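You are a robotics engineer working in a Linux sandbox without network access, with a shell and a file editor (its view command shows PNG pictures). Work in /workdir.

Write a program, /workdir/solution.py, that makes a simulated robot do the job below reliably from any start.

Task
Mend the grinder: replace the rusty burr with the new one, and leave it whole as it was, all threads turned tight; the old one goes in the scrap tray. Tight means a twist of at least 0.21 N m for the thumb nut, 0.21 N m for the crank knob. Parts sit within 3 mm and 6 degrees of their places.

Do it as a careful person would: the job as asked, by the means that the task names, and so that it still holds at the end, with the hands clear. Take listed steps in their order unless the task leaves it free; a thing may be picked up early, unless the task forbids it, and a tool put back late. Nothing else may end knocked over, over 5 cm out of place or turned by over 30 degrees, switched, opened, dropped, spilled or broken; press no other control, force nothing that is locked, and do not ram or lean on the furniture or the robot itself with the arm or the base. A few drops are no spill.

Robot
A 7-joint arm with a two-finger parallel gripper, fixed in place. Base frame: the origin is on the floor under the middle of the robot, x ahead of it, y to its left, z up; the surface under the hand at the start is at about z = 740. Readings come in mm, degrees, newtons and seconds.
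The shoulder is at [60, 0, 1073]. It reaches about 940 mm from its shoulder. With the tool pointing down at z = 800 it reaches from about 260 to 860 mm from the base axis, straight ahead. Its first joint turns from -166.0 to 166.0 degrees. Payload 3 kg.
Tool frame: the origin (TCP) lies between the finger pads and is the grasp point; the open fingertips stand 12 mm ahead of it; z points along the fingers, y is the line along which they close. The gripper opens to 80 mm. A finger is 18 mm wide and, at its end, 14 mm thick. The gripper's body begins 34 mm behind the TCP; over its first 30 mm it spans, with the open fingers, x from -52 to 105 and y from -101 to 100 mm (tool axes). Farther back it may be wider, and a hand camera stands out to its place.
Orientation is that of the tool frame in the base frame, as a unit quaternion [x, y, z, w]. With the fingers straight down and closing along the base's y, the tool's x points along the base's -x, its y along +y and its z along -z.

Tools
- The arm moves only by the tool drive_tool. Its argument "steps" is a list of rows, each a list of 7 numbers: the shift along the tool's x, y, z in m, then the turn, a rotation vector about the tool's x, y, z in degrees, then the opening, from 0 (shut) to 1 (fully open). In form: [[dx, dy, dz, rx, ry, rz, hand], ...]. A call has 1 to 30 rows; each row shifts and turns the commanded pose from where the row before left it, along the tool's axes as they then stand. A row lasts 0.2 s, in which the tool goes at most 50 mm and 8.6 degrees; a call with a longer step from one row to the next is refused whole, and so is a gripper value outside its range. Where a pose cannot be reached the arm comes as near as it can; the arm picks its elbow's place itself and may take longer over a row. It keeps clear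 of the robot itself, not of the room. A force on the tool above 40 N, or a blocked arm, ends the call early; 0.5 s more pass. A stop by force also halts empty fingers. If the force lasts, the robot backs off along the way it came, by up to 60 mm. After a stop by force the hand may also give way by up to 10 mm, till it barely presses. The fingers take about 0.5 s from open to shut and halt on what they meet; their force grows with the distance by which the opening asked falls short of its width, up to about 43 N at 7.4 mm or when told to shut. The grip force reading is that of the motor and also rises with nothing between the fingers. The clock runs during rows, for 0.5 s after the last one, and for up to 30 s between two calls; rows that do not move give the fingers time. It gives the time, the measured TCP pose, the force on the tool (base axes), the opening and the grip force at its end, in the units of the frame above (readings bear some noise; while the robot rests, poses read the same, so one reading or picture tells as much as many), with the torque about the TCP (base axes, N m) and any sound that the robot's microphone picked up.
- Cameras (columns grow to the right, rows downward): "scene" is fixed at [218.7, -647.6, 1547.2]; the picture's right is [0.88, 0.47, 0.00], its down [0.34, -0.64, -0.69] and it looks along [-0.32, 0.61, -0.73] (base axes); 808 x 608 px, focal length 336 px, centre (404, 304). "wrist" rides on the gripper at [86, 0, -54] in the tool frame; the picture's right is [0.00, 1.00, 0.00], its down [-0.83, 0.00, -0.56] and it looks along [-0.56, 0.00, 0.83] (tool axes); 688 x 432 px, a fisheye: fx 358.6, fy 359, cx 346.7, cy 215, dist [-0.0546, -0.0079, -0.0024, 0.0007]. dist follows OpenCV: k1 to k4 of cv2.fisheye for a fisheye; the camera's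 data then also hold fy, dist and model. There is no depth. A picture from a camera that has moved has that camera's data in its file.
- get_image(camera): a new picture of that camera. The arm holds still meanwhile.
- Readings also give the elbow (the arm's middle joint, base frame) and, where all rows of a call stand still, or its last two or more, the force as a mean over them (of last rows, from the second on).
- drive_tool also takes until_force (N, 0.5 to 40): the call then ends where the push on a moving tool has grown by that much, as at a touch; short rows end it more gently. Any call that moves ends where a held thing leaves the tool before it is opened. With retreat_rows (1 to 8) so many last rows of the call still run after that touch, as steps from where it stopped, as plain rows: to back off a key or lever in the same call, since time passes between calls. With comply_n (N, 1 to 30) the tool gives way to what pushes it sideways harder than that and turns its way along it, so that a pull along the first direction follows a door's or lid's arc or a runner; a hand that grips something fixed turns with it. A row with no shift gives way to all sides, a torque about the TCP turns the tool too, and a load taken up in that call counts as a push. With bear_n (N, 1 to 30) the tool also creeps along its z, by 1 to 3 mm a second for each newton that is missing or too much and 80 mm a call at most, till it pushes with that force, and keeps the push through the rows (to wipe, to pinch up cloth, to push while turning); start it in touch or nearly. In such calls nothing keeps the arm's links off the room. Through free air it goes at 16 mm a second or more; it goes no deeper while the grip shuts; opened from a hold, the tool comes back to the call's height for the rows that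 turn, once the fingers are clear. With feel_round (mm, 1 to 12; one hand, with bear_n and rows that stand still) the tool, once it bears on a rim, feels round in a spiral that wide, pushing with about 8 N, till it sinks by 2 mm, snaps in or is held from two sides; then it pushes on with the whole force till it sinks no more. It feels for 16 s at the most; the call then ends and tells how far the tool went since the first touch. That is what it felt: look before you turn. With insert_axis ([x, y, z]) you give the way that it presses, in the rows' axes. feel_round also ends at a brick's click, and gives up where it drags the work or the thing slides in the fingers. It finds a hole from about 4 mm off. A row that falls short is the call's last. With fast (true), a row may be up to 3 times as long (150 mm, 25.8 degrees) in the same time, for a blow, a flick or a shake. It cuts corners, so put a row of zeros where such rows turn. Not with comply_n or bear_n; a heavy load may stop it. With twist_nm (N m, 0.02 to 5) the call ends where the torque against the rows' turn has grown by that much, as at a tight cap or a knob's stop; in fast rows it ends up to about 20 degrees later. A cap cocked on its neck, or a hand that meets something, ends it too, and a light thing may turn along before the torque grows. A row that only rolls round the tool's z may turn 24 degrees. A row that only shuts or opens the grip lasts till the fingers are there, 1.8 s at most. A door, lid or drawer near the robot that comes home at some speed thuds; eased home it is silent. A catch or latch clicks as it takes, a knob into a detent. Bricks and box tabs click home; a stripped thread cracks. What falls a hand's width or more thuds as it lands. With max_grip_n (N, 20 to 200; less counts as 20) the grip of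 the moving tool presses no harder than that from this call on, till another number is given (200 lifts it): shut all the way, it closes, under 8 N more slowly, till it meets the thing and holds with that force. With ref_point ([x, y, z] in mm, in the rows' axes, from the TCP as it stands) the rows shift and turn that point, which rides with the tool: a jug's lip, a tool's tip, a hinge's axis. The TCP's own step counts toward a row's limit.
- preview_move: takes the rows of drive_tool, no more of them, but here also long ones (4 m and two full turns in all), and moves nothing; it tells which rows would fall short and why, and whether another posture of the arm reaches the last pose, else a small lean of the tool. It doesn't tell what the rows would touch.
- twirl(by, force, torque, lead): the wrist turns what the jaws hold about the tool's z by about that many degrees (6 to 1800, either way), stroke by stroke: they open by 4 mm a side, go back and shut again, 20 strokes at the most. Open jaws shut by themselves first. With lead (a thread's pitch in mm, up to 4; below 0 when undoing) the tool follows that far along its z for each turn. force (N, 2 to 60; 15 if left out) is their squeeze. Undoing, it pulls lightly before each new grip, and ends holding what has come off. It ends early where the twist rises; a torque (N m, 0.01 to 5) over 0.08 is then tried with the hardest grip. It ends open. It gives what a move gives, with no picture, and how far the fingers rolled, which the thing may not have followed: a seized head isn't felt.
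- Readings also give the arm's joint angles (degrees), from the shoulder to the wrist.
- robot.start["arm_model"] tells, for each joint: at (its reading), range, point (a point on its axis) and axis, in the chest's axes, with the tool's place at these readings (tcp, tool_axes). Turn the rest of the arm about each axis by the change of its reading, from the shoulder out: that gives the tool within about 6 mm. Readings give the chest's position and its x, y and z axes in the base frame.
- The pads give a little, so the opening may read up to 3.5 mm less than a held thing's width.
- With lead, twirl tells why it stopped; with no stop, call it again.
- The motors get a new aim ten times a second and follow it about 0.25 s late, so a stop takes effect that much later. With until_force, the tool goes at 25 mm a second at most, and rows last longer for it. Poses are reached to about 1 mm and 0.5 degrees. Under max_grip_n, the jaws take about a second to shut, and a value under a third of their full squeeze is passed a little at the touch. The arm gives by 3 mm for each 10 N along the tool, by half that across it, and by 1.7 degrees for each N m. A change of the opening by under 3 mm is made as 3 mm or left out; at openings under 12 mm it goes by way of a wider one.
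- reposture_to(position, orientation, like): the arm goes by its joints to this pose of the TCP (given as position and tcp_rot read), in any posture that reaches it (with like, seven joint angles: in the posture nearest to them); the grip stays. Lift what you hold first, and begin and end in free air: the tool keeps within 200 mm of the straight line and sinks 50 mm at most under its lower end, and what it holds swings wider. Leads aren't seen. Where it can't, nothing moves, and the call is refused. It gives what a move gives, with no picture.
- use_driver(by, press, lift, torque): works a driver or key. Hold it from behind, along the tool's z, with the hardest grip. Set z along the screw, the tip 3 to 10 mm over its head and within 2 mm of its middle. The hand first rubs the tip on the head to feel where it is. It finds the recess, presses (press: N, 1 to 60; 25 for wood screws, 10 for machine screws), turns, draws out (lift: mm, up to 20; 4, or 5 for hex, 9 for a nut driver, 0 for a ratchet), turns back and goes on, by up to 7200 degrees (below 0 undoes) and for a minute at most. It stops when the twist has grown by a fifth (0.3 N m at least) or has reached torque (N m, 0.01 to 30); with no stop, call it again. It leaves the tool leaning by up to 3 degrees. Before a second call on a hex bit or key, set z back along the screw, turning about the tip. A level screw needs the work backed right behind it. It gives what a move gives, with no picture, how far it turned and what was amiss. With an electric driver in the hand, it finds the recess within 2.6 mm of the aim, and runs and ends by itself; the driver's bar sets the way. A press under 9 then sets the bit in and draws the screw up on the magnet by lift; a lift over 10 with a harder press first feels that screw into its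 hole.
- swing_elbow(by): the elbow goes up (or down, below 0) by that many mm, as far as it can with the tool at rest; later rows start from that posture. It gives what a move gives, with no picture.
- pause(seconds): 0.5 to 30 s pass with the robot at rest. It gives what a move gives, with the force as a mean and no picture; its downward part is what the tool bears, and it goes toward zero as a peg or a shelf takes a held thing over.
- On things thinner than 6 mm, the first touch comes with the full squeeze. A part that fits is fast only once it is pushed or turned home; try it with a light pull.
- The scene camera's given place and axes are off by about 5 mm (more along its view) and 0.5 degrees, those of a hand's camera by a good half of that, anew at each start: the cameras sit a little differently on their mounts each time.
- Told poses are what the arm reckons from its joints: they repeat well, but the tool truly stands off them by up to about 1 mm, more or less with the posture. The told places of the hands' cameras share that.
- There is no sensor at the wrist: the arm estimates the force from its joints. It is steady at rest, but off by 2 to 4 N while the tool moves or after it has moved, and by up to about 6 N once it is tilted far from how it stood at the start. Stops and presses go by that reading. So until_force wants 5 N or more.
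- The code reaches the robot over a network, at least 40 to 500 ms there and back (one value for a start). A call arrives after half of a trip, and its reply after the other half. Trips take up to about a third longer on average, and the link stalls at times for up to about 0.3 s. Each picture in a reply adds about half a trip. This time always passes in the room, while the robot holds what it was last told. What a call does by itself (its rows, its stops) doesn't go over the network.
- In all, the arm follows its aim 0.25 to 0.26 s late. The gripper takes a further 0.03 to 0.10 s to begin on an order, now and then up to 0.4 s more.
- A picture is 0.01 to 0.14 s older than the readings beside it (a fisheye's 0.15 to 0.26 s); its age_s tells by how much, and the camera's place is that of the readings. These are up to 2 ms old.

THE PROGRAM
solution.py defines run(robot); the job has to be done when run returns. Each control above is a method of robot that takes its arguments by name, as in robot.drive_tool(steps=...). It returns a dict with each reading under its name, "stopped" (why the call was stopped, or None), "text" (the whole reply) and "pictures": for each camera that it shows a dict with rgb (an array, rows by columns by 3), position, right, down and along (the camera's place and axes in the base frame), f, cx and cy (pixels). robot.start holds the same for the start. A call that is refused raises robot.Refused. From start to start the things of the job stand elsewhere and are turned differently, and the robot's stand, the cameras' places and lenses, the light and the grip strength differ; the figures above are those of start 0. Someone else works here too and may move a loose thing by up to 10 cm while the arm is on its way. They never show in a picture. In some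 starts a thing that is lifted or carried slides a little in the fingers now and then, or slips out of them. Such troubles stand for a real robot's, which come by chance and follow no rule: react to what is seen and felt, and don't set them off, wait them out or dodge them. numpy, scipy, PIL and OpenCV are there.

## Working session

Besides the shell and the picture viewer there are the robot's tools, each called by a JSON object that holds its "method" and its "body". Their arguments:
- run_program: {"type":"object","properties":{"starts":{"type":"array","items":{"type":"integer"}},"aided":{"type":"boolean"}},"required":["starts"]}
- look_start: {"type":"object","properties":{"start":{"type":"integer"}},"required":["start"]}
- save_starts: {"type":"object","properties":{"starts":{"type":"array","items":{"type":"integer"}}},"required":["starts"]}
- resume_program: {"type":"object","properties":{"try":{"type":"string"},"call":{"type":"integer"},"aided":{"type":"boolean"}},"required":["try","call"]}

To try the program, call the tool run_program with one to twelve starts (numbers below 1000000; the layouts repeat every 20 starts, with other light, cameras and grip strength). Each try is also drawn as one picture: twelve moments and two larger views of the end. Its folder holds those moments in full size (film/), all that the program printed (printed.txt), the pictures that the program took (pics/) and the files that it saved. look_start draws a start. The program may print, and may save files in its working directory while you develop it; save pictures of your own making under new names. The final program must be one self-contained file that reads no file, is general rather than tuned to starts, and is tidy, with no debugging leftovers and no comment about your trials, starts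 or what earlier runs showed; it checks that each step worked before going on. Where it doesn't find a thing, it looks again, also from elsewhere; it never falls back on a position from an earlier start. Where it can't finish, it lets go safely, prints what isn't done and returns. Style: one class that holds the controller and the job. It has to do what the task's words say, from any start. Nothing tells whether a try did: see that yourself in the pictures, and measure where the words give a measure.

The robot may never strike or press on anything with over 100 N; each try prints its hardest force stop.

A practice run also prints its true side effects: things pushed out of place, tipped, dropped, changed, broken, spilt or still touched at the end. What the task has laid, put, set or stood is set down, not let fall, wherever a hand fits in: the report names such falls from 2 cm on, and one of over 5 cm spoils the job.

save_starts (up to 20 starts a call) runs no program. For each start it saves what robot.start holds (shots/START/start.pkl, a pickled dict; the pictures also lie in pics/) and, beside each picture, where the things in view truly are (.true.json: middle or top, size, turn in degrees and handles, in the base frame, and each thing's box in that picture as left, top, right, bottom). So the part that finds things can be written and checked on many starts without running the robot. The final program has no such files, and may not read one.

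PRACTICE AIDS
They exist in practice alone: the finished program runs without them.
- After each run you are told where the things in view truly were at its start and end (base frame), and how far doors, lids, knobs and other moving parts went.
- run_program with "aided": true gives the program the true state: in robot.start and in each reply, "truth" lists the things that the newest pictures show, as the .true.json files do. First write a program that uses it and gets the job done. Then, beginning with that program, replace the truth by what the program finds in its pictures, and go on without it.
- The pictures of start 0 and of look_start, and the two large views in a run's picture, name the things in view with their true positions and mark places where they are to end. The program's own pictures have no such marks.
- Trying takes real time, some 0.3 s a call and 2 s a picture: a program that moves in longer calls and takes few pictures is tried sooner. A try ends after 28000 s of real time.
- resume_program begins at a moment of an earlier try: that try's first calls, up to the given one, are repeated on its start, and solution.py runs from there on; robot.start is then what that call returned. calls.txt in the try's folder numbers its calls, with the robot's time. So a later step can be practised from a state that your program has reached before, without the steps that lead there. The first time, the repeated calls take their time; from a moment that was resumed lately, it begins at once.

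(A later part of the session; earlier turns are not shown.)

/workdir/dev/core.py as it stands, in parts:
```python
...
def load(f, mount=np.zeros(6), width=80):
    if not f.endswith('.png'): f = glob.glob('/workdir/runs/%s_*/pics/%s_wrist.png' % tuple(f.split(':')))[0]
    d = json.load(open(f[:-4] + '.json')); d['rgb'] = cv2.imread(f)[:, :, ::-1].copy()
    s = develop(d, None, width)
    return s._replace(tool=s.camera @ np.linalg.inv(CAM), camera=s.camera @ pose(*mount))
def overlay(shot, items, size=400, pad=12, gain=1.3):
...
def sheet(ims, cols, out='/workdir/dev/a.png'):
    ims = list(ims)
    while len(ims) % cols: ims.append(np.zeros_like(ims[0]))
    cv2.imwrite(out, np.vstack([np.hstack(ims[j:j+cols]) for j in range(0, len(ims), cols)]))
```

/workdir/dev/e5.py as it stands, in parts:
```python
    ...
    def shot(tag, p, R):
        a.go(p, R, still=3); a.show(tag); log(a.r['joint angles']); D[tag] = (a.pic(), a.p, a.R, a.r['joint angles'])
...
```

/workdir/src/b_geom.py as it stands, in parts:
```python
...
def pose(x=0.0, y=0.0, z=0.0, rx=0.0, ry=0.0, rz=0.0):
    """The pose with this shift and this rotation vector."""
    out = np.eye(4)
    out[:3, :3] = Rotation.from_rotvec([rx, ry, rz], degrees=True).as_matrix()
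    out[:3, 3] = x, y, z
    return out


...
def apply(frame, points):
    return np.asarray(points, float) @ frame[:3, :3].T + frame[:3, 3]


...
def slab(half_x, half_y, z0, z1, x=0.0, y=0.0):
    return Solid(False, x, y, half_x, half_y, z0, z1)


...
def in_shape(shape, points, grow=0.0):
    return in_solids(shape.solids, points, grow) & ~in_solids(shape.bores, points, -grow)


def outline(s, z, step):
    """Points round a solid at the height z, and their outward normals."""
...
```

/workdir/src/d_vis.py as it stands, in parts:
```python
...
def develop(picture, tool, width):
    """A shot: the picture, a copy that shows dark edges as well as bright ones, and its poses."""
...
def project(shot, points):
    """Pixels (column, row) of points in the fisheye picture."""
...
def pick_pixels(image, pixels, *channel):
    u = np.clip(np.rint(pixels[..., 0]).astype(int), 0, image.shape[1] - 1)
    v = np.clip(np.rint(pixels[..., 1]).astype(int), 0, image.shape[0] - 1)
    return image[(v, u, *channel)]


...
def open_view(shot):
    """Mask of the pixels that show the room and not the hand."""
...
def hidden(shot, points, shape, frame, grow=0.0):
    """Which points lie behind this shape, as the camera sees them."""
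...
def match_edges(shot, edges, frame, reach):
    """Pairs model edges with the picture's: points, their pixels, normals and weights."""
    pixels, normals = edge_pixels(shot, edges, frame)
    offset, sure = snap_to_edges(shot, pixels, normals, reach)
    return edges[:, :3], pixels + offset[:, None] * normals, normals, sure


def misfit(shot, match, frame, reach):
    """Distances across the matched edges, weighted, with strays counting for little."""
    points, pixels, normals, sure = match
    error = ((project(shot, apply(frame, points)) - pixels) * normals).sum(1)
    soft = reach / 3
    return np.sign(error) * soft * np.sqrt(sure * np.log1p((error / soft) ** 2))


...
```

View /workdir/dev/a.png

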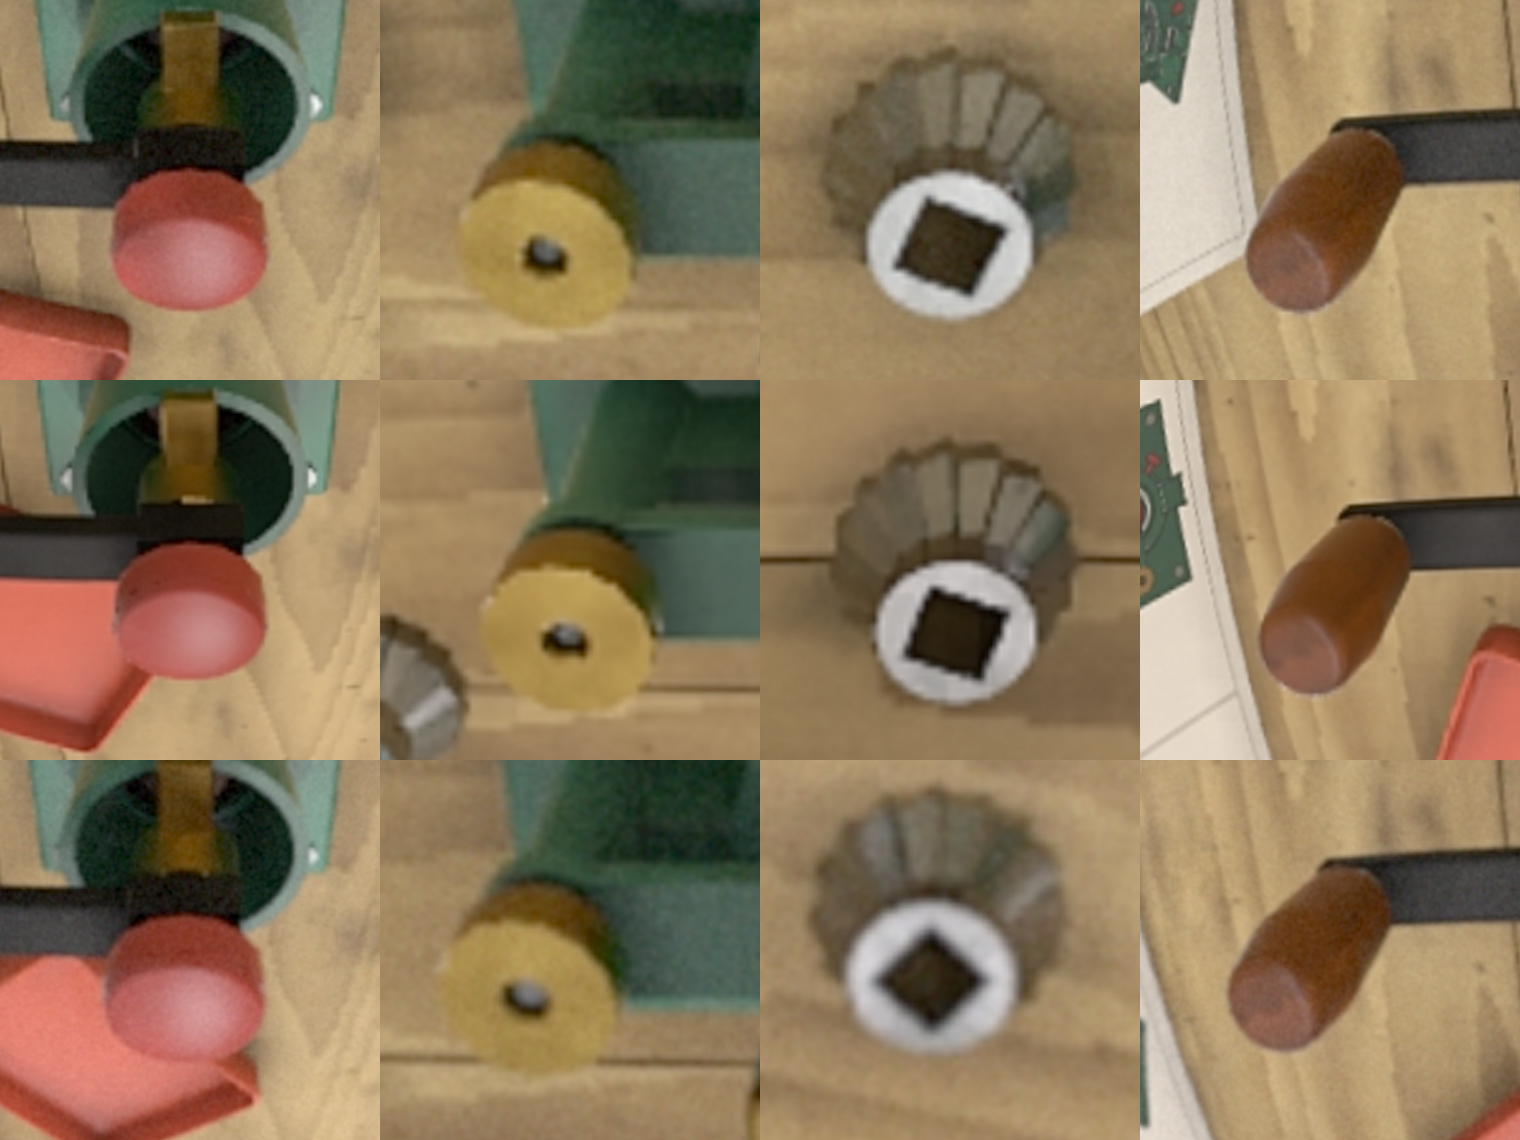

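```bash
cd /workdir && cat > dev/bundle.py <<'EOF'
exec(open('dev/core.py').read())
import pickle, time
def tagged(solids, bores=(), step=1.5, plain=()):
    body = Shape([*solids, *plain], bores, None)
    up = np.array([0.0, 0.0, 1.0]); around = np.radians(np.arange(7.5, 360, 15))[:, None, None]
    rows = []; names={}
    def gid(n): return names.setdefault(n,len(names))
    for s in [*solids, *bores]:
        for z in (s.z0, s.z1):
            points, normals = outline(s, z, step)
            filled = in_shape(body, points + 0.3 * (np.cos(around) * normals + np.sin(around) * up)).mean(0)
            crease = (abs(filled - 0.5) > 0.05) & (abs(filled - 0.5) < 0.45)
            if s.is_round: g=np.full(len(points),gid('rim r%.1f z%.1f @%g,%g'%(s.a if z==s.z0 else s.b,z,abs(s.x),abs(s.y))))
            else: g=np.where(normals[:,0]!=0,gid('x %.1f z%.1f @%g,%g'%(s.a,z,abs(s.x),abs(s.y))),gid('y %.1f z%.1f @%g,%g'%(s.b,z,abs(s.x),abs(s.y))))
            rows.append(np.c_[points, np.cross(up, normals), 0 * normals, g, normals, np.tile(np.sign([s.x,s.y]),(len(g),1))][crease])
    for s in (s for s in solids if s.is_round):
        slope = (s.b - s.a) / (s.z1 - s.z0)
        for z in np.arange(s.z0 + step / 2, s.z1, step):
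            points, normals = outline(s, z, (s.a + slope * (z - s.z0)) / 8)
            bare = ~in_shape(body, points + 0.3 * normals)
            g=np.full(len(points),gid('wall r%.1f-%.1f z%.1f-%.1f @%g,%g'%(s.a,s.b,s.z0,s.z1,abs(s.x),abs(s.y))))
            rows.append(np.c_[points, up + slope * normals, normals - slope * up, g, normals, np.tile(np.sign([s.x,s.y]),(len(g),1))][bare])
    return body._replace(edges=np.vstack(rows)), list(names)
def seen_full(shot, shape, frame):
    edges = shape.edges
    rays = apply(np.linalg.inv(frame), shot.camera[:3, 3]) - edges[:, :3]
    edges = edges[abs((rays * edges[:, 6:9]).sum(1)) < 0.063 * np.linalg.norm(rays, axis=1)]
    edges = edges[pick_pixels(open_view(shot), project(shot, apply(frame, edges[:, :3])))]
    return edges[~hidden(shot, apply(frame, edges[:, :3] + 0.2 * edges[:, 6:9]), shape, frame)]
STARTS=(0,1,3,4,5,9,11,13,16,17,18,19)
def dataset(st):
    D,T=pickle.load(open(f'runs/015_start{st}/D.pkl','rb'))
    S={}
    for k,(pic,p,R,q) in D.items():
        tool=np.eye(4); tool[:3,:3]=R; tool[:3,3]=p; S[k]=develop(pic,tool,80)
    return S,T,pose(*T['grinder hopper']['centre'][:2],740,rz=T['grinder hopper']['yaw'])
def mounted(s,m): return s._replace(camera=s.camera@pose(*m))
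def calib(shots,shape,G,reaches=(8,6,4,2.5,2)):
    x=np.zeros(10)
    fr=lambda x: G@pose(*x[6:9],rz=x[9])
    for i,reach in enumerate(reaches):
        if i in(0,2): E=[seen_full(mounted(s,x[:6]),shape,fr(x)) for s in shots]
        M=[match_edges(mounted(s,x[:6]),e[:,:6],fr(x),reach) for s,e in zip(shots,E)]
        f=lambda x: np.concatenate([x/[3,3,3,.4,.4,.4,9,9,9,5]]+[misfit(mounted(s,x[:6]),m,fr(x),reach) for s,m in zip(shots,M)])
        x=least_squares(f,x,method='lm').x
    return x,fr(x),E,M
def bundle(shape,names,tags,starts=STARTS,prior=3):
    n=len(names); H=np.zeros((4*n,4*n)); b=np.zeros(4*n); W=np.zeros(n); N=np.zeros(n); Q=np.zeros(n); out={}
    for st in starts:
        S,T,G=dataset(st); shots=[S[t] for t in tags]
        x,F,E,M=calib(shots,shape,G); out[st]=(x,F)
        A=[];B=[];R=[]
        for s,e,m in zip(shots,E,M):
            err=lambda mx,fr,d=0: ((project(mounted(s,mx),apply(fr,e[:,:3]+d))-m[1])*m[2]).sum(1)
            r=err(x[:6],F); w=np.sqrt(m[3]/(1+(r/0.7)**2))
            a=[(err(x[:6]+0.01*np.eye(6)[i],F)-r)/0.01 for i in range(6)]+[(err(x[:6],F@pose(*0.01*np.eye(6)[i]))-r)/0.01 for i in(0,1,2,5)]
            g=e[:,9].astype(int); Bm=np.zeros((len(e),4*n)); k=np.arange(len(e))
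            for j,d in enumerate((e[:,10:13],np.array([0,0,1.]),e[:,13:14]*[1,0,0],e[:,14:15]*[0,1,0])): Bm[k,4*g+j]=(err(x[:6],F,0.01*d)-r)/0.01
            A.append(np.array(a).T*w[:,None]);B.append(Bm*w[:,None]);R.append(r*w)
            np.add.at(W,g,w*w); np.add.at(N,g,1); np.add.at(Q,g,(r*w)**2)
        A=np.vstack(A);B=np.vstack(B);R=np.concatenate(R)
        P=np.linalg.inv(A.T@A+np.diag([0]*8+[30,0])); H+=B.T@B-B.T@A@P@A.T@B; b+=B.T@R-B.T@A@P@(A.T@R+np.r_[[0]*8,30*x[8],0])
        print(st,x,'rms %.2f'%np.sqrt((R**2).mean()))
    C=np.linalg.inv(H+prior*np.eye(4*n)); d=-C@b
    for i,nm in enumerate(names):
        if N[i]>0: print('%-40s n%5d sure %.2f rms %.2f'%(nm,N[i],W[i]/N[i],np.sqrt(Q[i]/(W[i]+1e-9))),d[4*i:4*i+4])
    return out
if __name__=='__main__':
    two=(-66,66)
    solids=[slab(88,54,0,10),rod(41,10,42)]+[rod(6.3,10,14,x,y) for x in(-76,76) for y in(-42,42)]+[rod(9,10,60,x) for x in two]
    solids+=[rod(29,66,105),rod(31,60,66),slab(66,10,60,66)]+[rod(13,60,66,x) for x in two]
    solids+=[rod(12.7,66,78,x) for x in two]+[rod(13.7,78,81,x) for x in two]
    solids+=[rod(12,105,122),slab(29,5.5,105,110),slab(11.3,11.3,122,134),slab(7.5,44,122,128,y=44),rod(9,128,153,y=80,top=11.5),rod(11.5,153,173,y=80,top=10),rod(10,173,178,y=80,top=7.5)]
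    solids+=[rod(15.7,138,150)]
    shape,names=tagged(solids,[rod(25.5,70,104.99)],step=2.5,plain=[rod(15.7,150,154,top=6),slab(16,13,10,24,y=-52),rod(12,134,138),rod(31,42,60)])
    out=bundle(shape,names,['c-180','d-180','c-90','d-90','c0','d0','c80','d80'])
    pickle.dump(out,open('dev/cal.pkl','wb'))
    S,T,G=dataset(0); x,F=out[0]
    sheet([overlay(mounted(S[t],x[:6]),[(shape._replace(edges=shape.edges[:,:9]),F,())],size=750) for t in ('d-180','d-90','c0','b')],2)
EOF
time python3 dev/bundle.py
```

```text
0 [ 0.58 -2.34 -2.51 -0.35  0.03 -0.02  0.15 -0.92  3.23  0.1 ] rms 0.44
1 [ 1.71 -2.57 -0.56 -0.8   0.29  0.25 -0.11 -0.04  1.07 -0.14] rms 0.44
3 [-1.09 -0.36  2.24 -0.4  -0.04 -0.4  -0.13  0.09  2.33  0.09] rms 0.45
4 [-2.09 -1.02 -2.72 -0.56  0.26 -0.01  0.52  0.17  3.86  0.08] rms 0.44
5 [-0.51  3.14 -0.16 -0.86  0.12 -0.21  0.54 -0.11  8.8   0.03] rms 0.44
9 [-0.78 -5.22 -3.42 -0.53  0.1   0.11 -0.66  0.74 -1.88  0.05] rms 0.44
11 [ 1.9  -2.42 -0.92 -0.52  0.37 -0.37 -0.48 -0.3  -2.34  0.06] rms 0.45
13 [-0.18  0.72  3.33 -0.2   0.42 -0.05  0.62  0.08  2.17 -0.05] rms 0.45
16 [-0.57  0.94  2.57 -0.15 -0.13  0.05 -0.2  -0.11 -3.51  0.22] rms 0.45
17 [ 0.31  1.32 -2.29 -0.57  0.33 -0.37 -0.17  0.04  7.17  0.02] rms 0.44
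18 [ 1.82 -0.46 -1.   -0.46  0.19  0.16  0.12 -0.99  0.38  0.03] rms 0.45
19 [ 0.12  0.78 -0.32 -0.4  -0.27  0.12 -0.02  0.05  0.    0.01] rms 0.44
x 88.0 z0.0 @0,0                         n 1032 sure 0.32 rms 1.02 [-0.43  0.1   0.    0.  ]
y 54.0 z0.0 @0,0                         n 2858 sure 0.80 rms 0.35 [0.49 1.41 0.   0.  ]
x 88.0 z10.0 @0,0                        n 4507 sure 0.40 rms 0.84 [ 0.54 -0.54  0.    0.  ]
y 54.0 z10.0 @0,0                        n 9892 sure 0.63 rms 0.53 [ 0.17 -0.03  0.    0.  ]
rim r41.0 z10.0 @0,0                     n 2352 sure 0.07 rms 1.63 [-1.13 -1.35  0.    0.  ]
rim r41.0 z42.0 @0,0                     n 4841 sure 0.22 rms 1.02 [-0.33  0.15  0.    0.  ]
rim r6.3 z10.0 @76,42                    n 2048 sure 0.47 rms 0.73 [-0.52 -1.46 -0.01 -0.12]
rim r6.3 z14.0 @76,42                    n 4357 sure 0.74 rms 0.41 [-0.17  0.39 -0.1  -0.05]
rim r9.0 z10.0 @66,0                     n 1210 sure 0.12 rms 1.61 [ 1.1  -0.73  0.22  0.  ]
rim r29.0 z66.0 @0,0                     n 2542 sure 0.01 rms 1.68 [0.65 0.53 0.   0.  ]
rim r29.0 z105.0 @0,0                    n 4181 sure 0.41 rms 0.65 [-0.06 -0.53  0.    0.  ]
rim r31.0 z60.0 @0,0                     n   48 sure 0.76 rms 0.38 [-0.1   0.22  0.    0.  ]
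rim r31.0 z66.0 @0,0                     n 2758 sure 0.43 rms 0.57 [ 0.   -0.82  0.    0.  ]
y 10.0 z60.0 @0,0                        n 1035 sure 0.31 rms 1.00 [-1.06 -2.66  0.    0.  ]
y 10.0 z66.0 @0,0                        n 2769 sure 0.32 rms 0.90 [ 0.49 -0.49  0.    0.  ]
rim r13.0 z60.0 @66,0                    n 1153 sure 0.34 rms 0.78 [-0.28 -0.52 -0.33  0.  ]
rim r13.0 z66.0 @66,0                    n 1276 sure 0.56 rms 0.59 [ 0.09  0.06 -0.19  0.  ]
rim r12.7 z66.0 @66,0                    n 1795 sure 0.44 rms 0.76 [-0.1  -0.17  0.11  0.  ]
rim r12.7 z78.0 @66,0                    n  617 sure 0.72 rms 0.44 [ 0.74  1.5  -0.11  0.  ]
rim r13.7 z78.0 @66,0                    n 2163 sure 0.57 rms 0.61 [ 0.11  1.68 -0.04  0.  ]
rim r13.7 z81.0 @66,0                    n 5349 sure 0.63 rms 0.51 [ 0.16 -0.46 -0.05  0.  ]
rim r12.0 z105.0 @0,0                    n  684 sure 0.40 rms 0.70 [ 0.12 -0.06  0.    0.  ]
rim r12.0 z122.0 @0,0                    n  396 sure 0.60 rms 0.54 [0.02 0.29 0.   0.  ]
x 29.0 z105.0 @0,0                       n   96 sure 0.64 rms 0.52 [-0.24  0.08  0.    0.  ]
y 5.5 z105.0 @0,0                        n  661 sure 0.28 rms 1.05 [-0.89 -1.37  0.    0.  ]
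x 29.0 z110.0 @0,0                       n  720 sure 0.64 rms 0.52 [-0.09  0.    0.    0.  ]
y 5.5 z110.0 @0,0                        n 1861 sure 0.45 rms 0.77 [0.22 0.09 0.   0.  ]
x 11.3 z122.0 @0,0                       n  592 sure 0.49 rms 0.66 [-0.12  0.21  0.    0.  ]
y 11.3 z122.0 @0,0                       n  336 sure 0.43 rms 0.55 [-0.    0.48  0.    0.  ]
x 11.3 z134.0 @0,0                       n  326 sure 0.47 rms 0.70 [-0.16  0.19  0.    0.  ]
y 11.3 z134.0 @0,0                       n  334 sure 0.38 rms 0.81 [-0.09  0.35  0.    0.  ]
x 7.5 z122.0 @0,44                       n 2010 sure 0.58 rms 0.55 [ 0.09  0.93  0.   -0.01]
y 44.0 z122.0 @0,44                      n   60 sure 0.46 rms 0.72 [-0.18  0.12  0.   -0.18]
x 7.5 z128.0 @0,44                       n 4178 sure 0.56 rms 0.55 [ 0.03  0.67  0.   -0.  ]
y 44.0 z128.0 @0,44                      n   48 sure 0.52 rms 0.62 [-0.04 -0.11  0.   -0.04]
rim r9.0 z128.0 @0,80                    n  720 sure 0.20 rms 1.16 [-0.15  0.53  0.    0.01]
rim r10.0 z173.0 @0,80                   n 2270 sure 0.21 rms 0.97 [-0.04  0.68  0.   -0.46]
rim r7.5 z178.0 @0,80                    n 1049 sure 0.14 rms 1.04 [ 0.22  0.05  0.   -0.81]
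rim r15.7 z138.0 @0,0                    n 1728 sure 0.52 rms 0.67 [0.06 1.01 0.   0.  ]
rim r15.7 z150.0 @0,0                    n 3744 sure 0.35 rms 0.82 [-0.19  0.33  0.    0.  ]
rim r25.5 z70.0 @0,0                     n 1252 sure 0.14 rms 0.80 [ 0.18 -0.11  0.    0.  ]
rim r25.5 z105.0 @0,0                    n 3441 sure 0.56 rms 0.60 [-0.37 -0.47  0.    0.  ]
wall r41.0-41.0 z10.0-42.0 @0,0          n 6104 sure 0.20 rms 1.23 [-0.72 -0.01  0.    0.  ]
wall r6.3-6.3 z10.0-14.0 @76,42          n 3453 sure 0.69 rms 0.46 [-0.22 -0.01 -0.21 -0.07]
wall r9.0-9.0 z10.0-60.0 @66,0           n 5041 sure 0.31 rms 0.83 [0.43 0.   0.01 0.  ]
wall r29.0-29.0 z66.0-105.0 @0,0         n 6667 sure 0.18 rms 0.87 [-0.18 -0.    0.    0.  ]
wall r31.0-31.0 z60.0-66.0 @0,0          n  733 sure 0.49 rms 0.38 [-0.05  0.    0.    0.  ]
wall r13.0-13.0 z60.0-66.0 @66,0         n  742 sure 0.59 rms 0.57 [-0.03  0.   -0.17  0.  ]
wall r12.7-12.7 z66.0-78.0 @66,0         n  807 sure 0.44 rms 0.79 [-0.   -0.    0.05  0.  ]
wall r13.7-13.7 z78.0-81.0 @66,0         n  937 sure 0.68 rms 0.46 [ 0.12  0.   -0.01  0.  ]
wall r12.0-12.0 z105.0-122.0 @0,0        n  442 sure 0.49 rms 0.57 [ 0. -0.  0.  0.]
wall r9.0-11.5 z128.0-153.0 @0,80        n 2472 sure 0.36 rms 0.81 [-0.02 -0.01  0.   -0.65]
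wall r11.5-10.0 z153.0-173.0 @0,80       n 2108 sure 0.24 rms 0.97 [ 0.06  0.03  0.   -0.41]
wall r10.0-7.5 z173.0-178.0 @0,80        n  346 sure 0.30 rms 0.92 [ 0.29  0.15  0.   -0.99]
wall r15.7-15.7 z138.0-150.0 @0,0        n 1938 sure 0.56 rms 0.61 [-0.03  0.01  0.    0.  ]
real	0m42.545s
user	0m43.856s
sys	0m0.425s
```

View /workdir/dev/a.png

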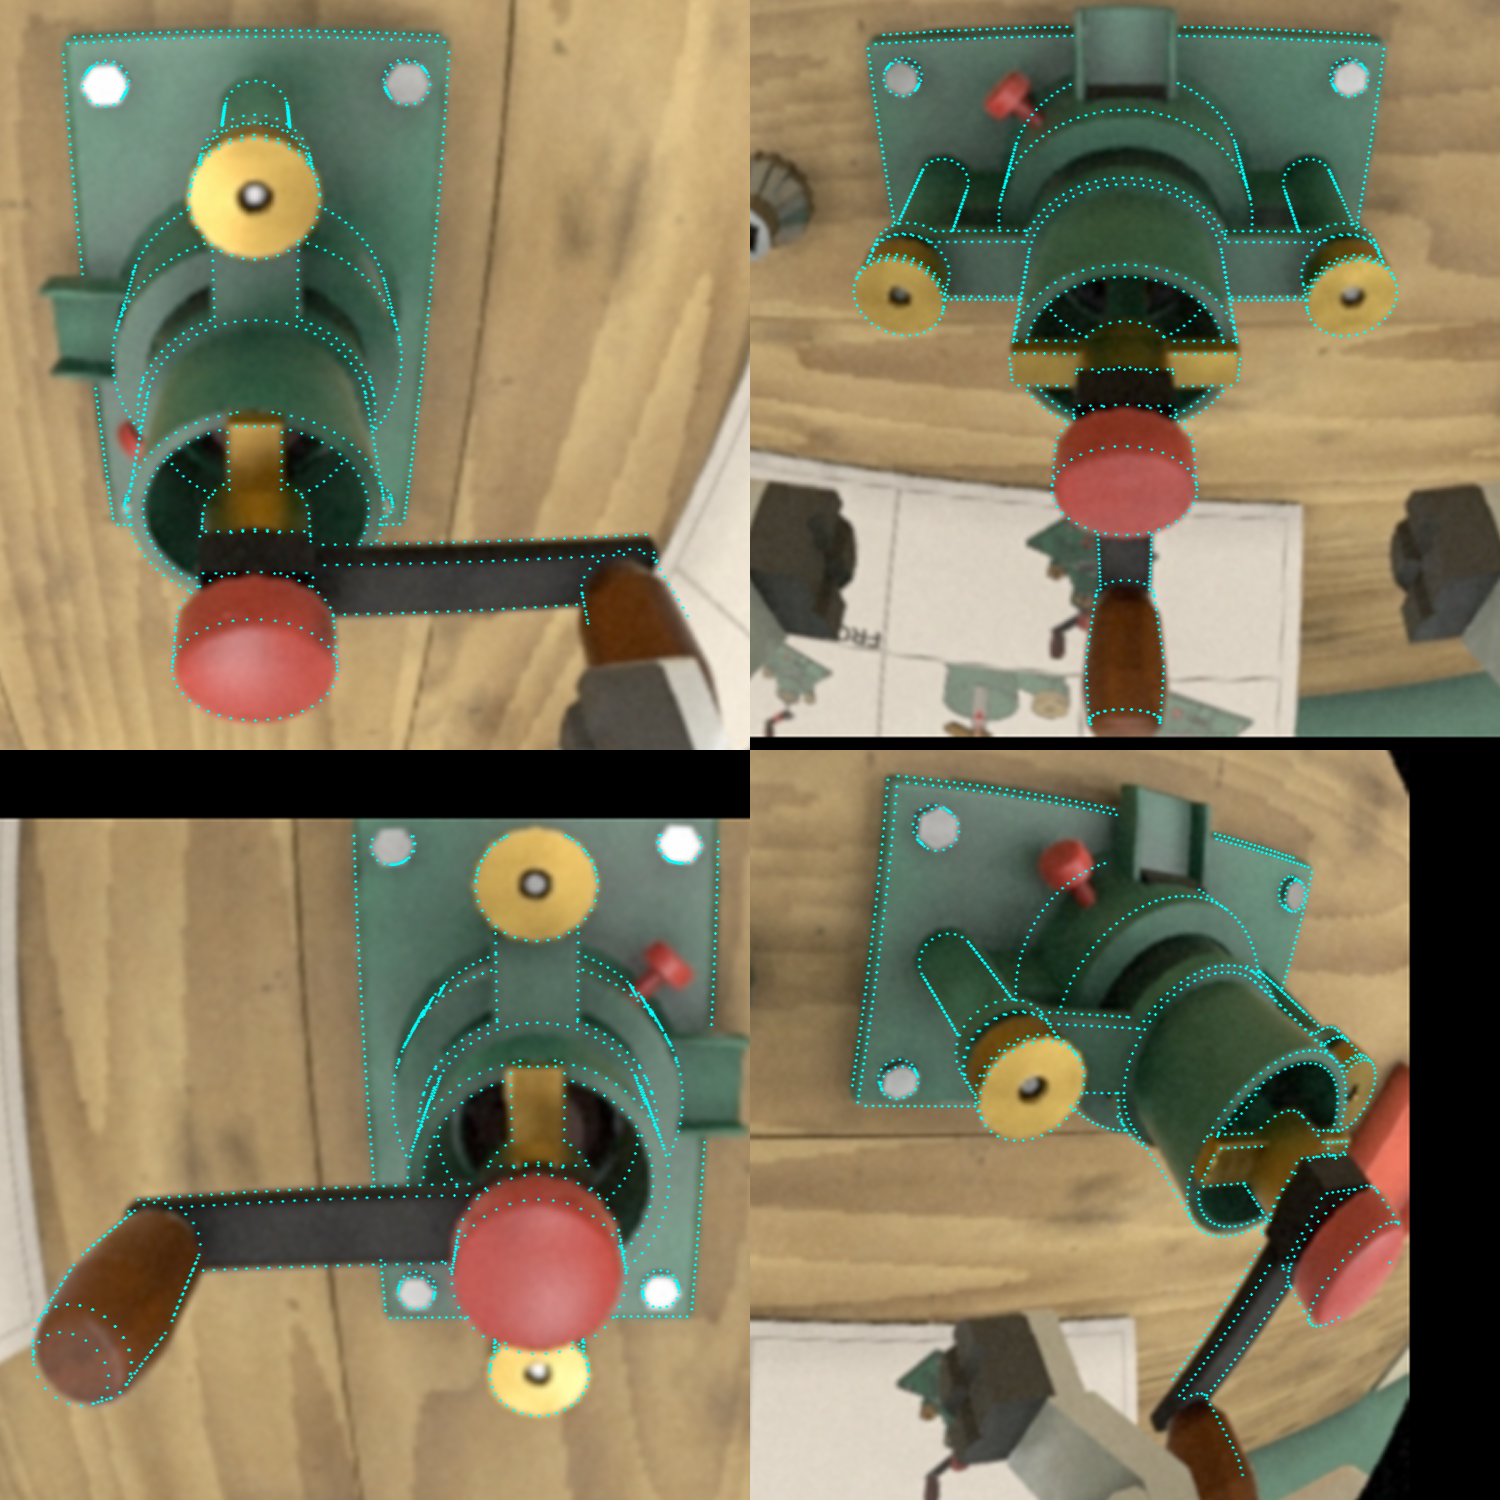

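```bash
cd /workdir && python3 -c "
import pickle,json,glob
for st in range(20):
    d=pickle.load(open(f'shots/{st}/start.pkl','rb'))
    T={}
    for f in glob.glob(f'shots/{st}/**/*.true.json',recursive=True):
        j=json.load(open(f)); j=j if isinstance(j,list) else j.get('things',j)
        for t in j: T[t['name']]=t
    w=d['pictures']['wrist']
    print(st,d['position'],d['chest position'],T.get('grinder hopper',{}).get('foot_top_z'),T.get('grinder hopper',{}).get('centre'),T.get('new burr',{}).get('foot_top_z'),w['f'],w['cx'],w['cy'],d['arm_model']['point'][0], [k for k in T if k not in ('new burr','ring burr','grinder hopper','bearing bridge','grinder crank','thumb nut','crank knob','scrap tray','leaflet','rusty burr')])
"
```

```text
0 [251.9, 485.6, 1113.7] [0.1, -0.0, 1073.1] [800.0, 845.0] [550.0, 409.0, 822.0] [740.0, 770.0] 358.6 346.7 215.0 [60.0, 0.0, 0.0] []
1 [523.8, -95.0, 1139.1] [0.0, -0.3, 1073.1] [800.0, 845.0] [373.0, -444.0, 822.0] [740.0, 770.0] 358.6 346.7 215.0 [60.0, 0.0, 0.0] []
2 [320.7, 445.0, 1093.4] [0.0, -0.0, 1072.9] [800.0, 845.0] [515.0, 444.0, 822.0] [740.0, 770.0] 358.6 346.7 215.0 [60.0, 0.0, 0.0] []
3 [441.2, -11.8, 1144.4] [-0.2, -0.1, 1073.1] [800.0, 845.0] [585.0, 373.0, 822.0] [740.0, 770.0] 358.6 346.7 215.0 [60.0, 0.0, 0.0] []
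4 [340.0, 396.6, 1051.5] [0.0, -0.1, 1072.9] [800.0, 845.0] [585.0, 303.0, 822.0] [740.0, 770.0] 358.6 346.7 215.0 [60.0, 0.0, 0.0] []
5 [400.6, 206.0, 1104.9] [-0.1, -0.3, 1073.2] [800.0, 845.0] [578.0, -100.0, 822.0] [740.0, 770.0] 358.6 346.7 215.0 [60.0, 0.0, 0.0] []
6 [226.3, 433.3, 1095.1] [0.1, 0.2, 1072.7] [800.0, 845.0] [585.0, 444.0, 822.0] [740.0, 770.0] 358.6 346.7 215.0 [60.0, 0.0, 0.0] []
7 [397.4, 101.5, 1107.4] [-0.0, -0.0, 1073.0] [800.0, 845.0] [550.0, 409.0, 822.0] [740.0, 770.0] 358.6 346.7 215.0 [60.0, 0.0, 0.0] []
8 [302.6, 408.3, 1139.6] [-0.1, -0.2, 1072.9] [800.0, 845.0] [550.0, 338.0, 822.0] [740.0, 770.0] 358.6 346.7 215.0 [60.0, 0.0, 0.0] []
9 [69.9, 429.1, 1147.6] [0.0, 0.0, 1073.2] [800.0, 845.0] [200.0, 578.0, 822.0] [740.0, 770.0] 358.6 346.7 215.0 [60.0, 0.0, 0.0] []
10 [363.4, 99.6, 1129.2] [-0.1, 0.1, 1073.1] [800.0, 845.0] [515.0, 373.0, 822.0] [740.0, 770.0] 358.6 346.7 215.0 [60.0, 0.0, 0.0] []
11 [476.7, 3.4, 1064.4] [-0.0, 0.1, 1073.0] [800.0, 845.0] [515.0, 373.0, 822.0] [740.0, 770.0] 358.6 346.7 215.0 [60.0, 0.0, 0.0] []
12 [447.0, 60.6, 1064.2] [-0.2, -0.0, 1073.0] [800.0, 845.0] [585.0, 303.0, 822.0] [740.0, 770.0] 358.6 346.7 215.0 [60.0, 0.0, 0.0] []
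13 [336.3, 383.2, 1081.3] [-0.1, 0.1, 1073.0] [800.0, 845.0] [200.0, 678.0, 822.0] [740.0, 770.0] 358.6 346.7 215.0 [60.0, 0.0, 0.0] []
14 [388.0, 403.7, 1049.2] [0.2, -0.1, 1073.2] [800.0, 845.0] [550.0, 409.0, 822.0] [740.0, 770.0] 358.6 346.7 215.0 [60.0, 0.0, 0.0] []
15 [285.5, 386.0, 1114.9] [0.1, -0.0, 1073.0] [800.0, 845.0] [515.0, 373.0, 822.0] [740.0, 770.0] 358.6 346.7 215.0 [60.0, 0.0, 0.0] []
16 [222.4, 459.4, 1068.4] [-0.0, 0.1, 1073.2] [800.0, 845.0] [515.0, 515.0, 822.0] [740.0, 770.0] 358.6 346.7 215.0 [60.0, 0.0, 0.0] []
17 [524.0, -135.6, 1102.5] [0.1, -0.1, 1072.8] [800.0, 845.0] [578.0, -100.0, 822.0] [740.0, 770.0] 358.6 346.7 215.0 [60.0, 0.0, 0.0] []
18 [400.4, 206.6, 1130.6] [-0.1, 0.1, 1072.9] [800.0, 845.0] [621.0, 480.0, 822.0] [740.0, 770.0] 358.6 346.7 215.0 [60.0, 0.0, 0.0] []
19 [447.1, -45.0, 1107.1] [0.0, 0.1, 1073.1] [800.0, 845.0] [578.0, -150.0, 822.0] [740.0, 770.0] 358.6 346.7 215.0 [60.0, 0.0, 0.0] []
```

```bash
cd /workdir && cat > dev/g4.py <<'EOF'
__name__='x'
exec(open('dev/bundle.py').read())
two=(-66,66)
solids=[slab(88.3,54.2,0,10),rod(40.5,10,42)]+[rod(6.1,10,14.4,x,y) for x in(-76,76) for y in(-42,42)]+[rod(9.5,10,60,x) for x in two]
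solids+=[rod(29,66,104.7),rod(31,60,65.6),slab(66,10.3,60,65.6)]+[rod(13,60,66,x) for x in two]
solids+=[rod(12.7,66,80,x) for x in two]+[rod(13.8,80,80.7,x) for x in two]
solids+=[rod(12,105,122),slab(29,5.7,105,110),slab(11.2,11.2,122.3,134.3),slab(7.5,44,122.6,128.6,y=44)]
solids+=[rod(15.6,139,150.3)]
shape,names=tagged(solids,[rod(25.1,70,104.71)],step=3,plain=[rod(15.6,150.3,154,top=6),slab(16,13,10,24,y=-52),rod(12,134,139),rod(31,42,60),rod(12,128,178,y=80)])
def lens(s,x): 
    L=s.lens; return s._replace(camera=s.camera@pose(*x[:6]),lens=(L[0]*(1+x[10]/100),L[1]*(1+x[10]/100+x[13]/100),L[2]+x[11],L[3]+x[12],L[4]+[x[14]/100,0,0,0]))
for st in STARTS:
    S,T,G=dataset(st); tags=[t for t in S if t!='find']; shots=[S[t] for t in tags]
    x,F,E,M=calib(shots,shape,G); fr=lambda x: G@pose(*x[6:9],rz=x[9])
    x=np.r_[x,0,0,0,0,0]
    f=lambda x: np.concatenate([misfit(lens(s,x),m,fr(x),2) for s,m in zip(shots,M)])
    print(st,x[:10],'%.0f'%(f(x)**2).sum())
    for k in range(2):
        x=least_squares(f,x,method='lm').x
        M=[match_edges(lens(s,x),e[:,:6],fr(x),2) for s,e in zip(shots,E)]
    print('  ',x,'%.0f'%(f(x)**2).sum())
    if st in(0,5):
      for t,s,m in zip(tags,shots,M):
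        r=least_squares(lambda y: misfit(lens(s,x),m,fr(x)@pose(*y),2),np.zeros(3),method='lm'); print('       ',t,r.x)
EOF
time python3 dev/g4.py
```

```text
0 [ 0.94 -2.26 -0.13 -0.02 -0.04 -0.05  0.09 -0.92  0.95  0.11] 4243
   [ 0.92 -2.34  0.75 -0.08 -0.05 -0.05  0.09 -0.9   0.86  0.11 -0.5  -0.1   0.3   0.09  0.48] 4209
        s0 [-0.08 -1.15  1.16]
        s1 [ 0.15 -0.01 -0.2 ]
        c-180 [0.2  0.11 0.08]
        d-180 [-0.08  0.06  0.23]
        c-90 [-0.05  0.03  0.02]
        d-90 [-0.04 -0.41  0.21]
        c0 [-0.13  0.15 -0.24]
        d0 [0.05 0.01 0.39]
        c80 [ 0.05  0.16 -0.25]
        d80 [ 0.11 -0.24 -0.26]
        s2 [-0.19  0.05 -0.64]
        b [ 0.37 -0.24  0.29]
        t [-0.25 -0.11  0.53]
1 [ 1.69 -1.28 -0.02 -0.44  0.32  0.11 -0.1   0.01  0.54  0.01] 4091
   [ 1.7  -1.33  0.37 -0.1   0.39  0.11 -0.1   0.01  0.53  0.01 -0.13  0.46 -2.14 -0.01 -0.03] 4083
3 [-0.61 -0.41  4.45 -0.11 -0.16 -0.37 -0.17  0.12  0.15 -0.02] 4129
   [-0.67 -0.5   4.9  -0.41 -0.25 -0.34 -0.16  0.12  0.04 -0.04 -0.22 -0.63  1.76 -0.04  0.31] 4105
4 [-1.85 -2.05  0.8  -0.27  0.19 -0.02  0.49  0.22 -0.22  0.06] 3868
   [-1.78 -2.05  0.69 -0.78  0.47  0.03  0.51  0.21 -0.21  0.04  0.03  1.81  3.13  0.03 -0.  ] 3843
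5 [-0.27 -0.71  7.23 -0.61  0.06 -0.21  0.53 -0.13 -0.02 -0.02] 3874
   [-0.27 -0.76  7.86 -0.97  0.12 -0.21  0.53 -0.13 -0.01 -0.01 -0.3   0.36  2.12 -0.    0.33] 3852
        s0 [-0.01 -0.92  0.74]
        s1 [-0.05 -0.21  0.49]
        c-180 [ 0.3   0.01 -0.08]
        d-180 [0.01 0.04 0.28]
        c-90 [-0.18 -0.13 -0.05]
        d-90 [-0.04  0.01 -0.21]
        c0 [-0.26  0.12 -0.61]
        d0 [-0.01  0.01  0.08]
        c80 [-0.06  0.27 -0.04]
        d80 [-0.03 -0.05 -0.18]
        s2 [-0.06 -0.04 -0.23]
        b [-0.14  0.71 -0.35]
        t [-0.   -0.04  0.59]
9 [-0.48 -2.89 -4.46 -0.18  0.02  0.2  -0.68  0.74 -0.36 -0.07] 4055
   [-0.43 -3.09 -4.28 -0.26 -0.01  0.21 -0.66  0.74 -0.58 -0.09  0.05 -0.11  0.3  -0.24  0.14] 4029
11 [ 2.23  0.29 -1.5  -0.06  0.27 -0.25 -0.48 -0.24 -1.02 -0.06] 3939
   [ 2.2   0.17 -0.96  0.08  0.04 -0.29 -0.49 -0.24 -1.11 -0.05 -0.12 -1.44 -1.02 -0.14  0.12] 3934
13 [-0.04  0.48  5.07  0.01  0.39 -0.08  0.62  0.05 -0.11 -0.02] 4068
   [-0.04  0.44  5.37  0.11  0.38 -0.09  0.61  0.06 -0.16 -0.02 -0.14 -0.04 -0.62 -0.02  0.22] 4062
16 [-0.12  4.47 -0.37  0.14 -0.24  0.14 -0.23 -0.11  0.44  0.07] 4092
   [-0.17  4.46 -0.41  0.58 -0.32  0.1  -0.22 -0.1   0.34  0.11 -0.04 -0.63 -2.69 -0.08  0.45] 4072
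17 [ 0.58 -1.17  3.18 -0.32  0.27 -0.34 -0.2   0.05  0.72 -0.01] 4050
   [ 0.58 -1.2   3.38 -0.78  0.32 -0.34 -0.2   0.04  0.69 -0.01 -0.11  0.3   2.79 -0.05  0.41] 4038
18 [ 1.94  1.44 -0.7  -0.02  0.15  0.14  0.13 -0.96  0.41  0.04] 4250
   [ 1.93  1.42 -0.18 -0.03  0.51  0.17  0.13 -0.95  0.41  0.05 -0.25  2.14  0.02  0.06  0.13] 4218
19 [ 0.18  2.47 -0.13 -0.05 -0.3   0.21  0.03  0.09  0.13 -0.09] 4018
   [ 0.15  2.65 -1.03 -0.07 -0.21  0.21  0.03  0.08  0.15 -0.08  0.25  0.48  0.38  0.06  0.18] 3976
real	0m56.822s
user	1m11.171s
sys	0m0.302s
```

```bash
cd /workdir && cat > dev/g5.py <<'EOF'
__name__='x'
exec(open('dev/bundle.py').read())
two=(-66,66)
solids=[slab(88.2,54.1,1,10),rod(40.5,10,42)]+[rod(6.0,10,14.4,x,y) for x in(-76,76) for y in(-42,42)]+[rod(9.7,10,60,x) for x in two]
solids+=[rod(29,65,105),rod(31,60,65),slab(66,10.5,60,65)]+[rod(13,60,66,x) for x in two]
solids+=[rod(12.7,66,80,x) for x in two]+[rod(13.8,80,80.8,x) for x in two]
solids+=[rod(12,105,122.5),slab(29,5.8,105,110),slab(11.2,11.2,122.5,134.5),slab(7.5,44,122.5,128.5,y=44)]
solids+=[rod(15.6,139.2,150.5)]
shape,names=tagged(solids,[rod(25,70,105.01)]+[rod(3.5,70,80.81,x) for x in two],step=2.5,plain=[rod(15.6,150.5,154,top=6),slab(16,13,10,24,y=-52),rod(12,134,139.2),rod(31,42,60),rod(12,128,178,y=80)])
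out=bundle(shape,names,['c-180','d-180','c-90','d-90','c0','d0','c80','d80','t','b','s1','s2'])
pickle.dump(out,open('dev/cal.pkl','wb'))
EOF
time python3 dev/g5.py | awk '!/sure 0.[01]/'
```

```text
0 [ 0.95 -1.97 -0.12  0.05 -0.04 -0.05  0.09 -0.88  0.91  0.12] rms 0.42
1 [ 1.69 -1.16 -0.06 -0.41  0.32  0.11 -0.1   0.02  0.45  0.01] rms 0.42
3 [-0.65 -0.14  4.46 -0.05 -0.15 -0.37 -0.18  0.15  0.13  0.  ] rms 0.42
4 [-1.86 -1.99  0.81 -0.26  0.19 -0.02  0.49  0.25 -0.32  0.07] rms 0.42
5 [-0.27 -0.47  7.23 -0.55  0.06 -0.2   0.53 -0.11 -0.09 -0.01] rms 0.42
9 [-0.26 -2.79 -4.41 -0.16 -0.04  0.24 -0.71  0.77 -0.43 -0.1 ] rms 0.42
11 [ 2.18  0.68 -1.41  0.02  0.29 -0.24 -0.49 -0.2  -1.04 -0.06] rms 0.42
13 [ 0.04  0.77  5.09  0.07  0.37 -0.08  0.62  0.07 -0.14 -0.02] rms 0.42
16 [-0.03  4.67 -0.35  0.18 -0.26  0.15 -0.24 -0.11  0.4   0.06] rms 0.42
17 [ 0.65 -1.    3.25 -0.28  0.25 -0.33 -0.21  0.06  0.62 -0.02] rms 0.42
18 [ 1.93  1.72 -0.68  0.04  0.16  0.16  0.15 -0.93  0.39  0.03] rms 0.42
19 [ 0.3   2.49 -0.12 -0.04 -0.33  0.23  0.02  0.11 -0.03 -0.09] rms 0.42
x 88.2 z1.0 @0,0                         n 1510 sure 0.37 rms 0.90 [-0.57 -1.38  0.    0.  ]
y 54.1 z1.0 @0,0                         n 4479 sure 0.52 rms 0.68 [0.58 0.82 0.   0.  ]
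x 88.2 z10.0 @0,0                        n 7162 sure 0.49 rms 0.69 [ 0.46 -0.53  0.    0.  ]
y 54.1 z10.0 @0,0                        n14381 sure 0.62 rms 0.54 [ 0.09 -0.05  0.    0.  ]
rim r40.5 z42.0 @0,0                     n 7094 sure 0.36 rms 0.72 [-0.31  1.33  0.    0.  ]
rim r6.0 z10.0 @76,42                    n 4163 sure 0.52 rms 0.67 [-0.07  0.78  0.06  0.06]
rim r6.0 z14.4 @76,42                    n 7119 sure 0.83 rms 0.31 [ 0.04 -0.06 -0.06 -0.  ]
rim r9.7 z10.0 @66,0                     n 1888 sure 0.30 rms 0.93 [ 0.64 -0.55  0.05  0.  ]
rim r29.0 z105.0 @0,0                    n 6342 sure 0.52 rms 0.48 [-0.09 -0.35  0.    0.  ]
rim r31.0 z60.0 @0,0                     n   55 sure 0.55 rms 0.51 [-0.11 -0.01  0.    0.  ]
rim r31.0 z65.0 @0,0                     n 3947 sure 0.49 rms 0.48 [0.03 0.09 0.   0.  ]
y 10.5 z60.0 @0,0                        n 1880 sure 0.43 rms 0.76 [-0.44 -1.03  0.    0.  ]
y 10.5 z65.0 @0,0                        n 4236 sure 0.53 rms 0.55 [0.16 0.09 0.   0.  ]
rim r13.0 z60.0 @66,0                    n 1841 sure 0.35 rms 0.74 [-0.32 -0.56 -0.2   0.  ]
rim r13.0 z66.0 @66,0                    n 3228 sure 0.49 rms 0.68 [-0.1   0.01  0.12  0.  ]
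rim r12.7 z66.0 @66,0                    n 2920 sure 0.48 rms 0.71 [-0.09 -0.19  0.12  0.  ]
rim r13.8 z80.0 @66,0                    n 8127 sure 0.75 rms 0.37 [ 0.08  0.43 -0.1   0.  ]
rim r13.8 z80.8 @66,0                    n 8140 sure 0.76 rms 0.36 [ 0.08 -0.16 -0.1   0.  ]
rim r12.0 z105.0 @0,0                    n  952 sure 0.52 rms 0.52 [ 0.06 -0.16  0.    0.  ]
rim r12.0 z122.5 @0,0                    n  666 sure 0.58 rms 0.56 [0.02 0.11 0.   0.  ]
x 29.0 z105.0 @0,0                       n  158 sure 0.39 rms 0.85 [-0.42  0.04  0.    0.  ]
y 5.8 z105.0 @0,0                        n 1117 sure 0.47 rms 0.67 [-0.36 -0.45  0.    0.  ]
x 29.0 z110.0 @0,0                       n 1086 sure 0.69 rms 0.46 [-0.11 -0.07  0.    0.  ]
y 5.8 z110.0 @0,0                        n 2636 sure 0.67 rms 0.49 [0.11 0.04 0.   0.  ]
x 11.2 z122.5 @0,0                       n  872 sure 0.55 rms 0.59 [-0.05  0.05  0.    0.  ]
y 11.2 z122.5 @0,0                       n  510 sure 0.41 rms 0.59 [0.04 0.27 0.   0.  ]
x 11.2 z134.5 @0,0                       n  389 sure 0.44 rms 0.72 [-0.13 -0.1   0.    0.  ]
y 11.2 z134.5 @0,0                       n  390 sure 0.37 rms 0.83 [-0.09  0.02  0.    0.  ]
x 7.5 z122.5 @0,44                       n 2559 sure 0.55 rms 0.60 [0.05 0.78 0.   0.  ]
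y 44.0 z122.5 @0,44                      n    1 sure 0.72 rms 0.43 [-0.04 -0.06  0.   -0.04]
x 7.5 z128.5 @0,44                       n 5374 sure 0.55 rms 0.61 [0.06 0.46 0.   0.  ]
rim r15.6 z139.2 @0,0                    n 2380 sure 0.64 rms 0.52 [0.13 0.45 0.   0.  ]
rim r15.6 z150.5 @0,0                    n 5238 sure 0.44 rms 0.68 [-0.09  0.07  0.    0.  ]
rim r25.0 z105.0 @0,0                    n 4993 sure 0.80 rms 0.34 [-0.   -0.21  0.    0.  ]
rim r3.5 z70.0 @66,0                     n  975 sure 0.40 rms 0.82 [ 0.23 -0.5   0.04  0.  ]
rim r3.5 z80.8 @66,0                     n 4057 sure 0.70 rms 0.46 [ 0.09 -0.33 -0.02  0.  ]
wall r40.5-40.5 z10.0-42.0 @0,0          n 7607 sure 0.44 rms 0.69 [-0.37  0.    0.    0.  ]
wall r6.0-6.0 z10.0-14.4 @76,42          n 6877 sure 0.80 rms 0.33 [ 0.04  0.   -0.08 -0.02]
wall r9.7-9.7 z10.0-60.0 @66,0           n 7803 sure 0.47 rms 0.61 [ 0.22 -0.   -0.14  0.  ]
wall r31.0-31.0 z60.0-65.0 @0,0          n 1435 sure 0.33 rms 0.49 [-0.06  0.    0.    0.  ]
wall r13.0-13.0 z60.0-66.0 @66,0         n 1388 sure 0.56 rms 0.60 [-0.02  0.   -0.16  0.  ]
wall r12.7-12.7 z66.0-80.0 @66,0         n 3247 sure 0.32 rms 0.97 [0.25 0.   0.09 0.  ]
wall r12.0-12.0 z105.0-122.5 @0,0        n 1236 sure 0.56 rms 0.54 [ 0.04 -0.    0.    0.  ]
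wall r15.6-15.6 z139.2-150.5 @0,0        n 3804 sure 0.48 rms 0.71 [ 0.07 -0.01  0.    0.  ]
real	0m53.695s
user	1m6.025s
sys	0m0.447s
```

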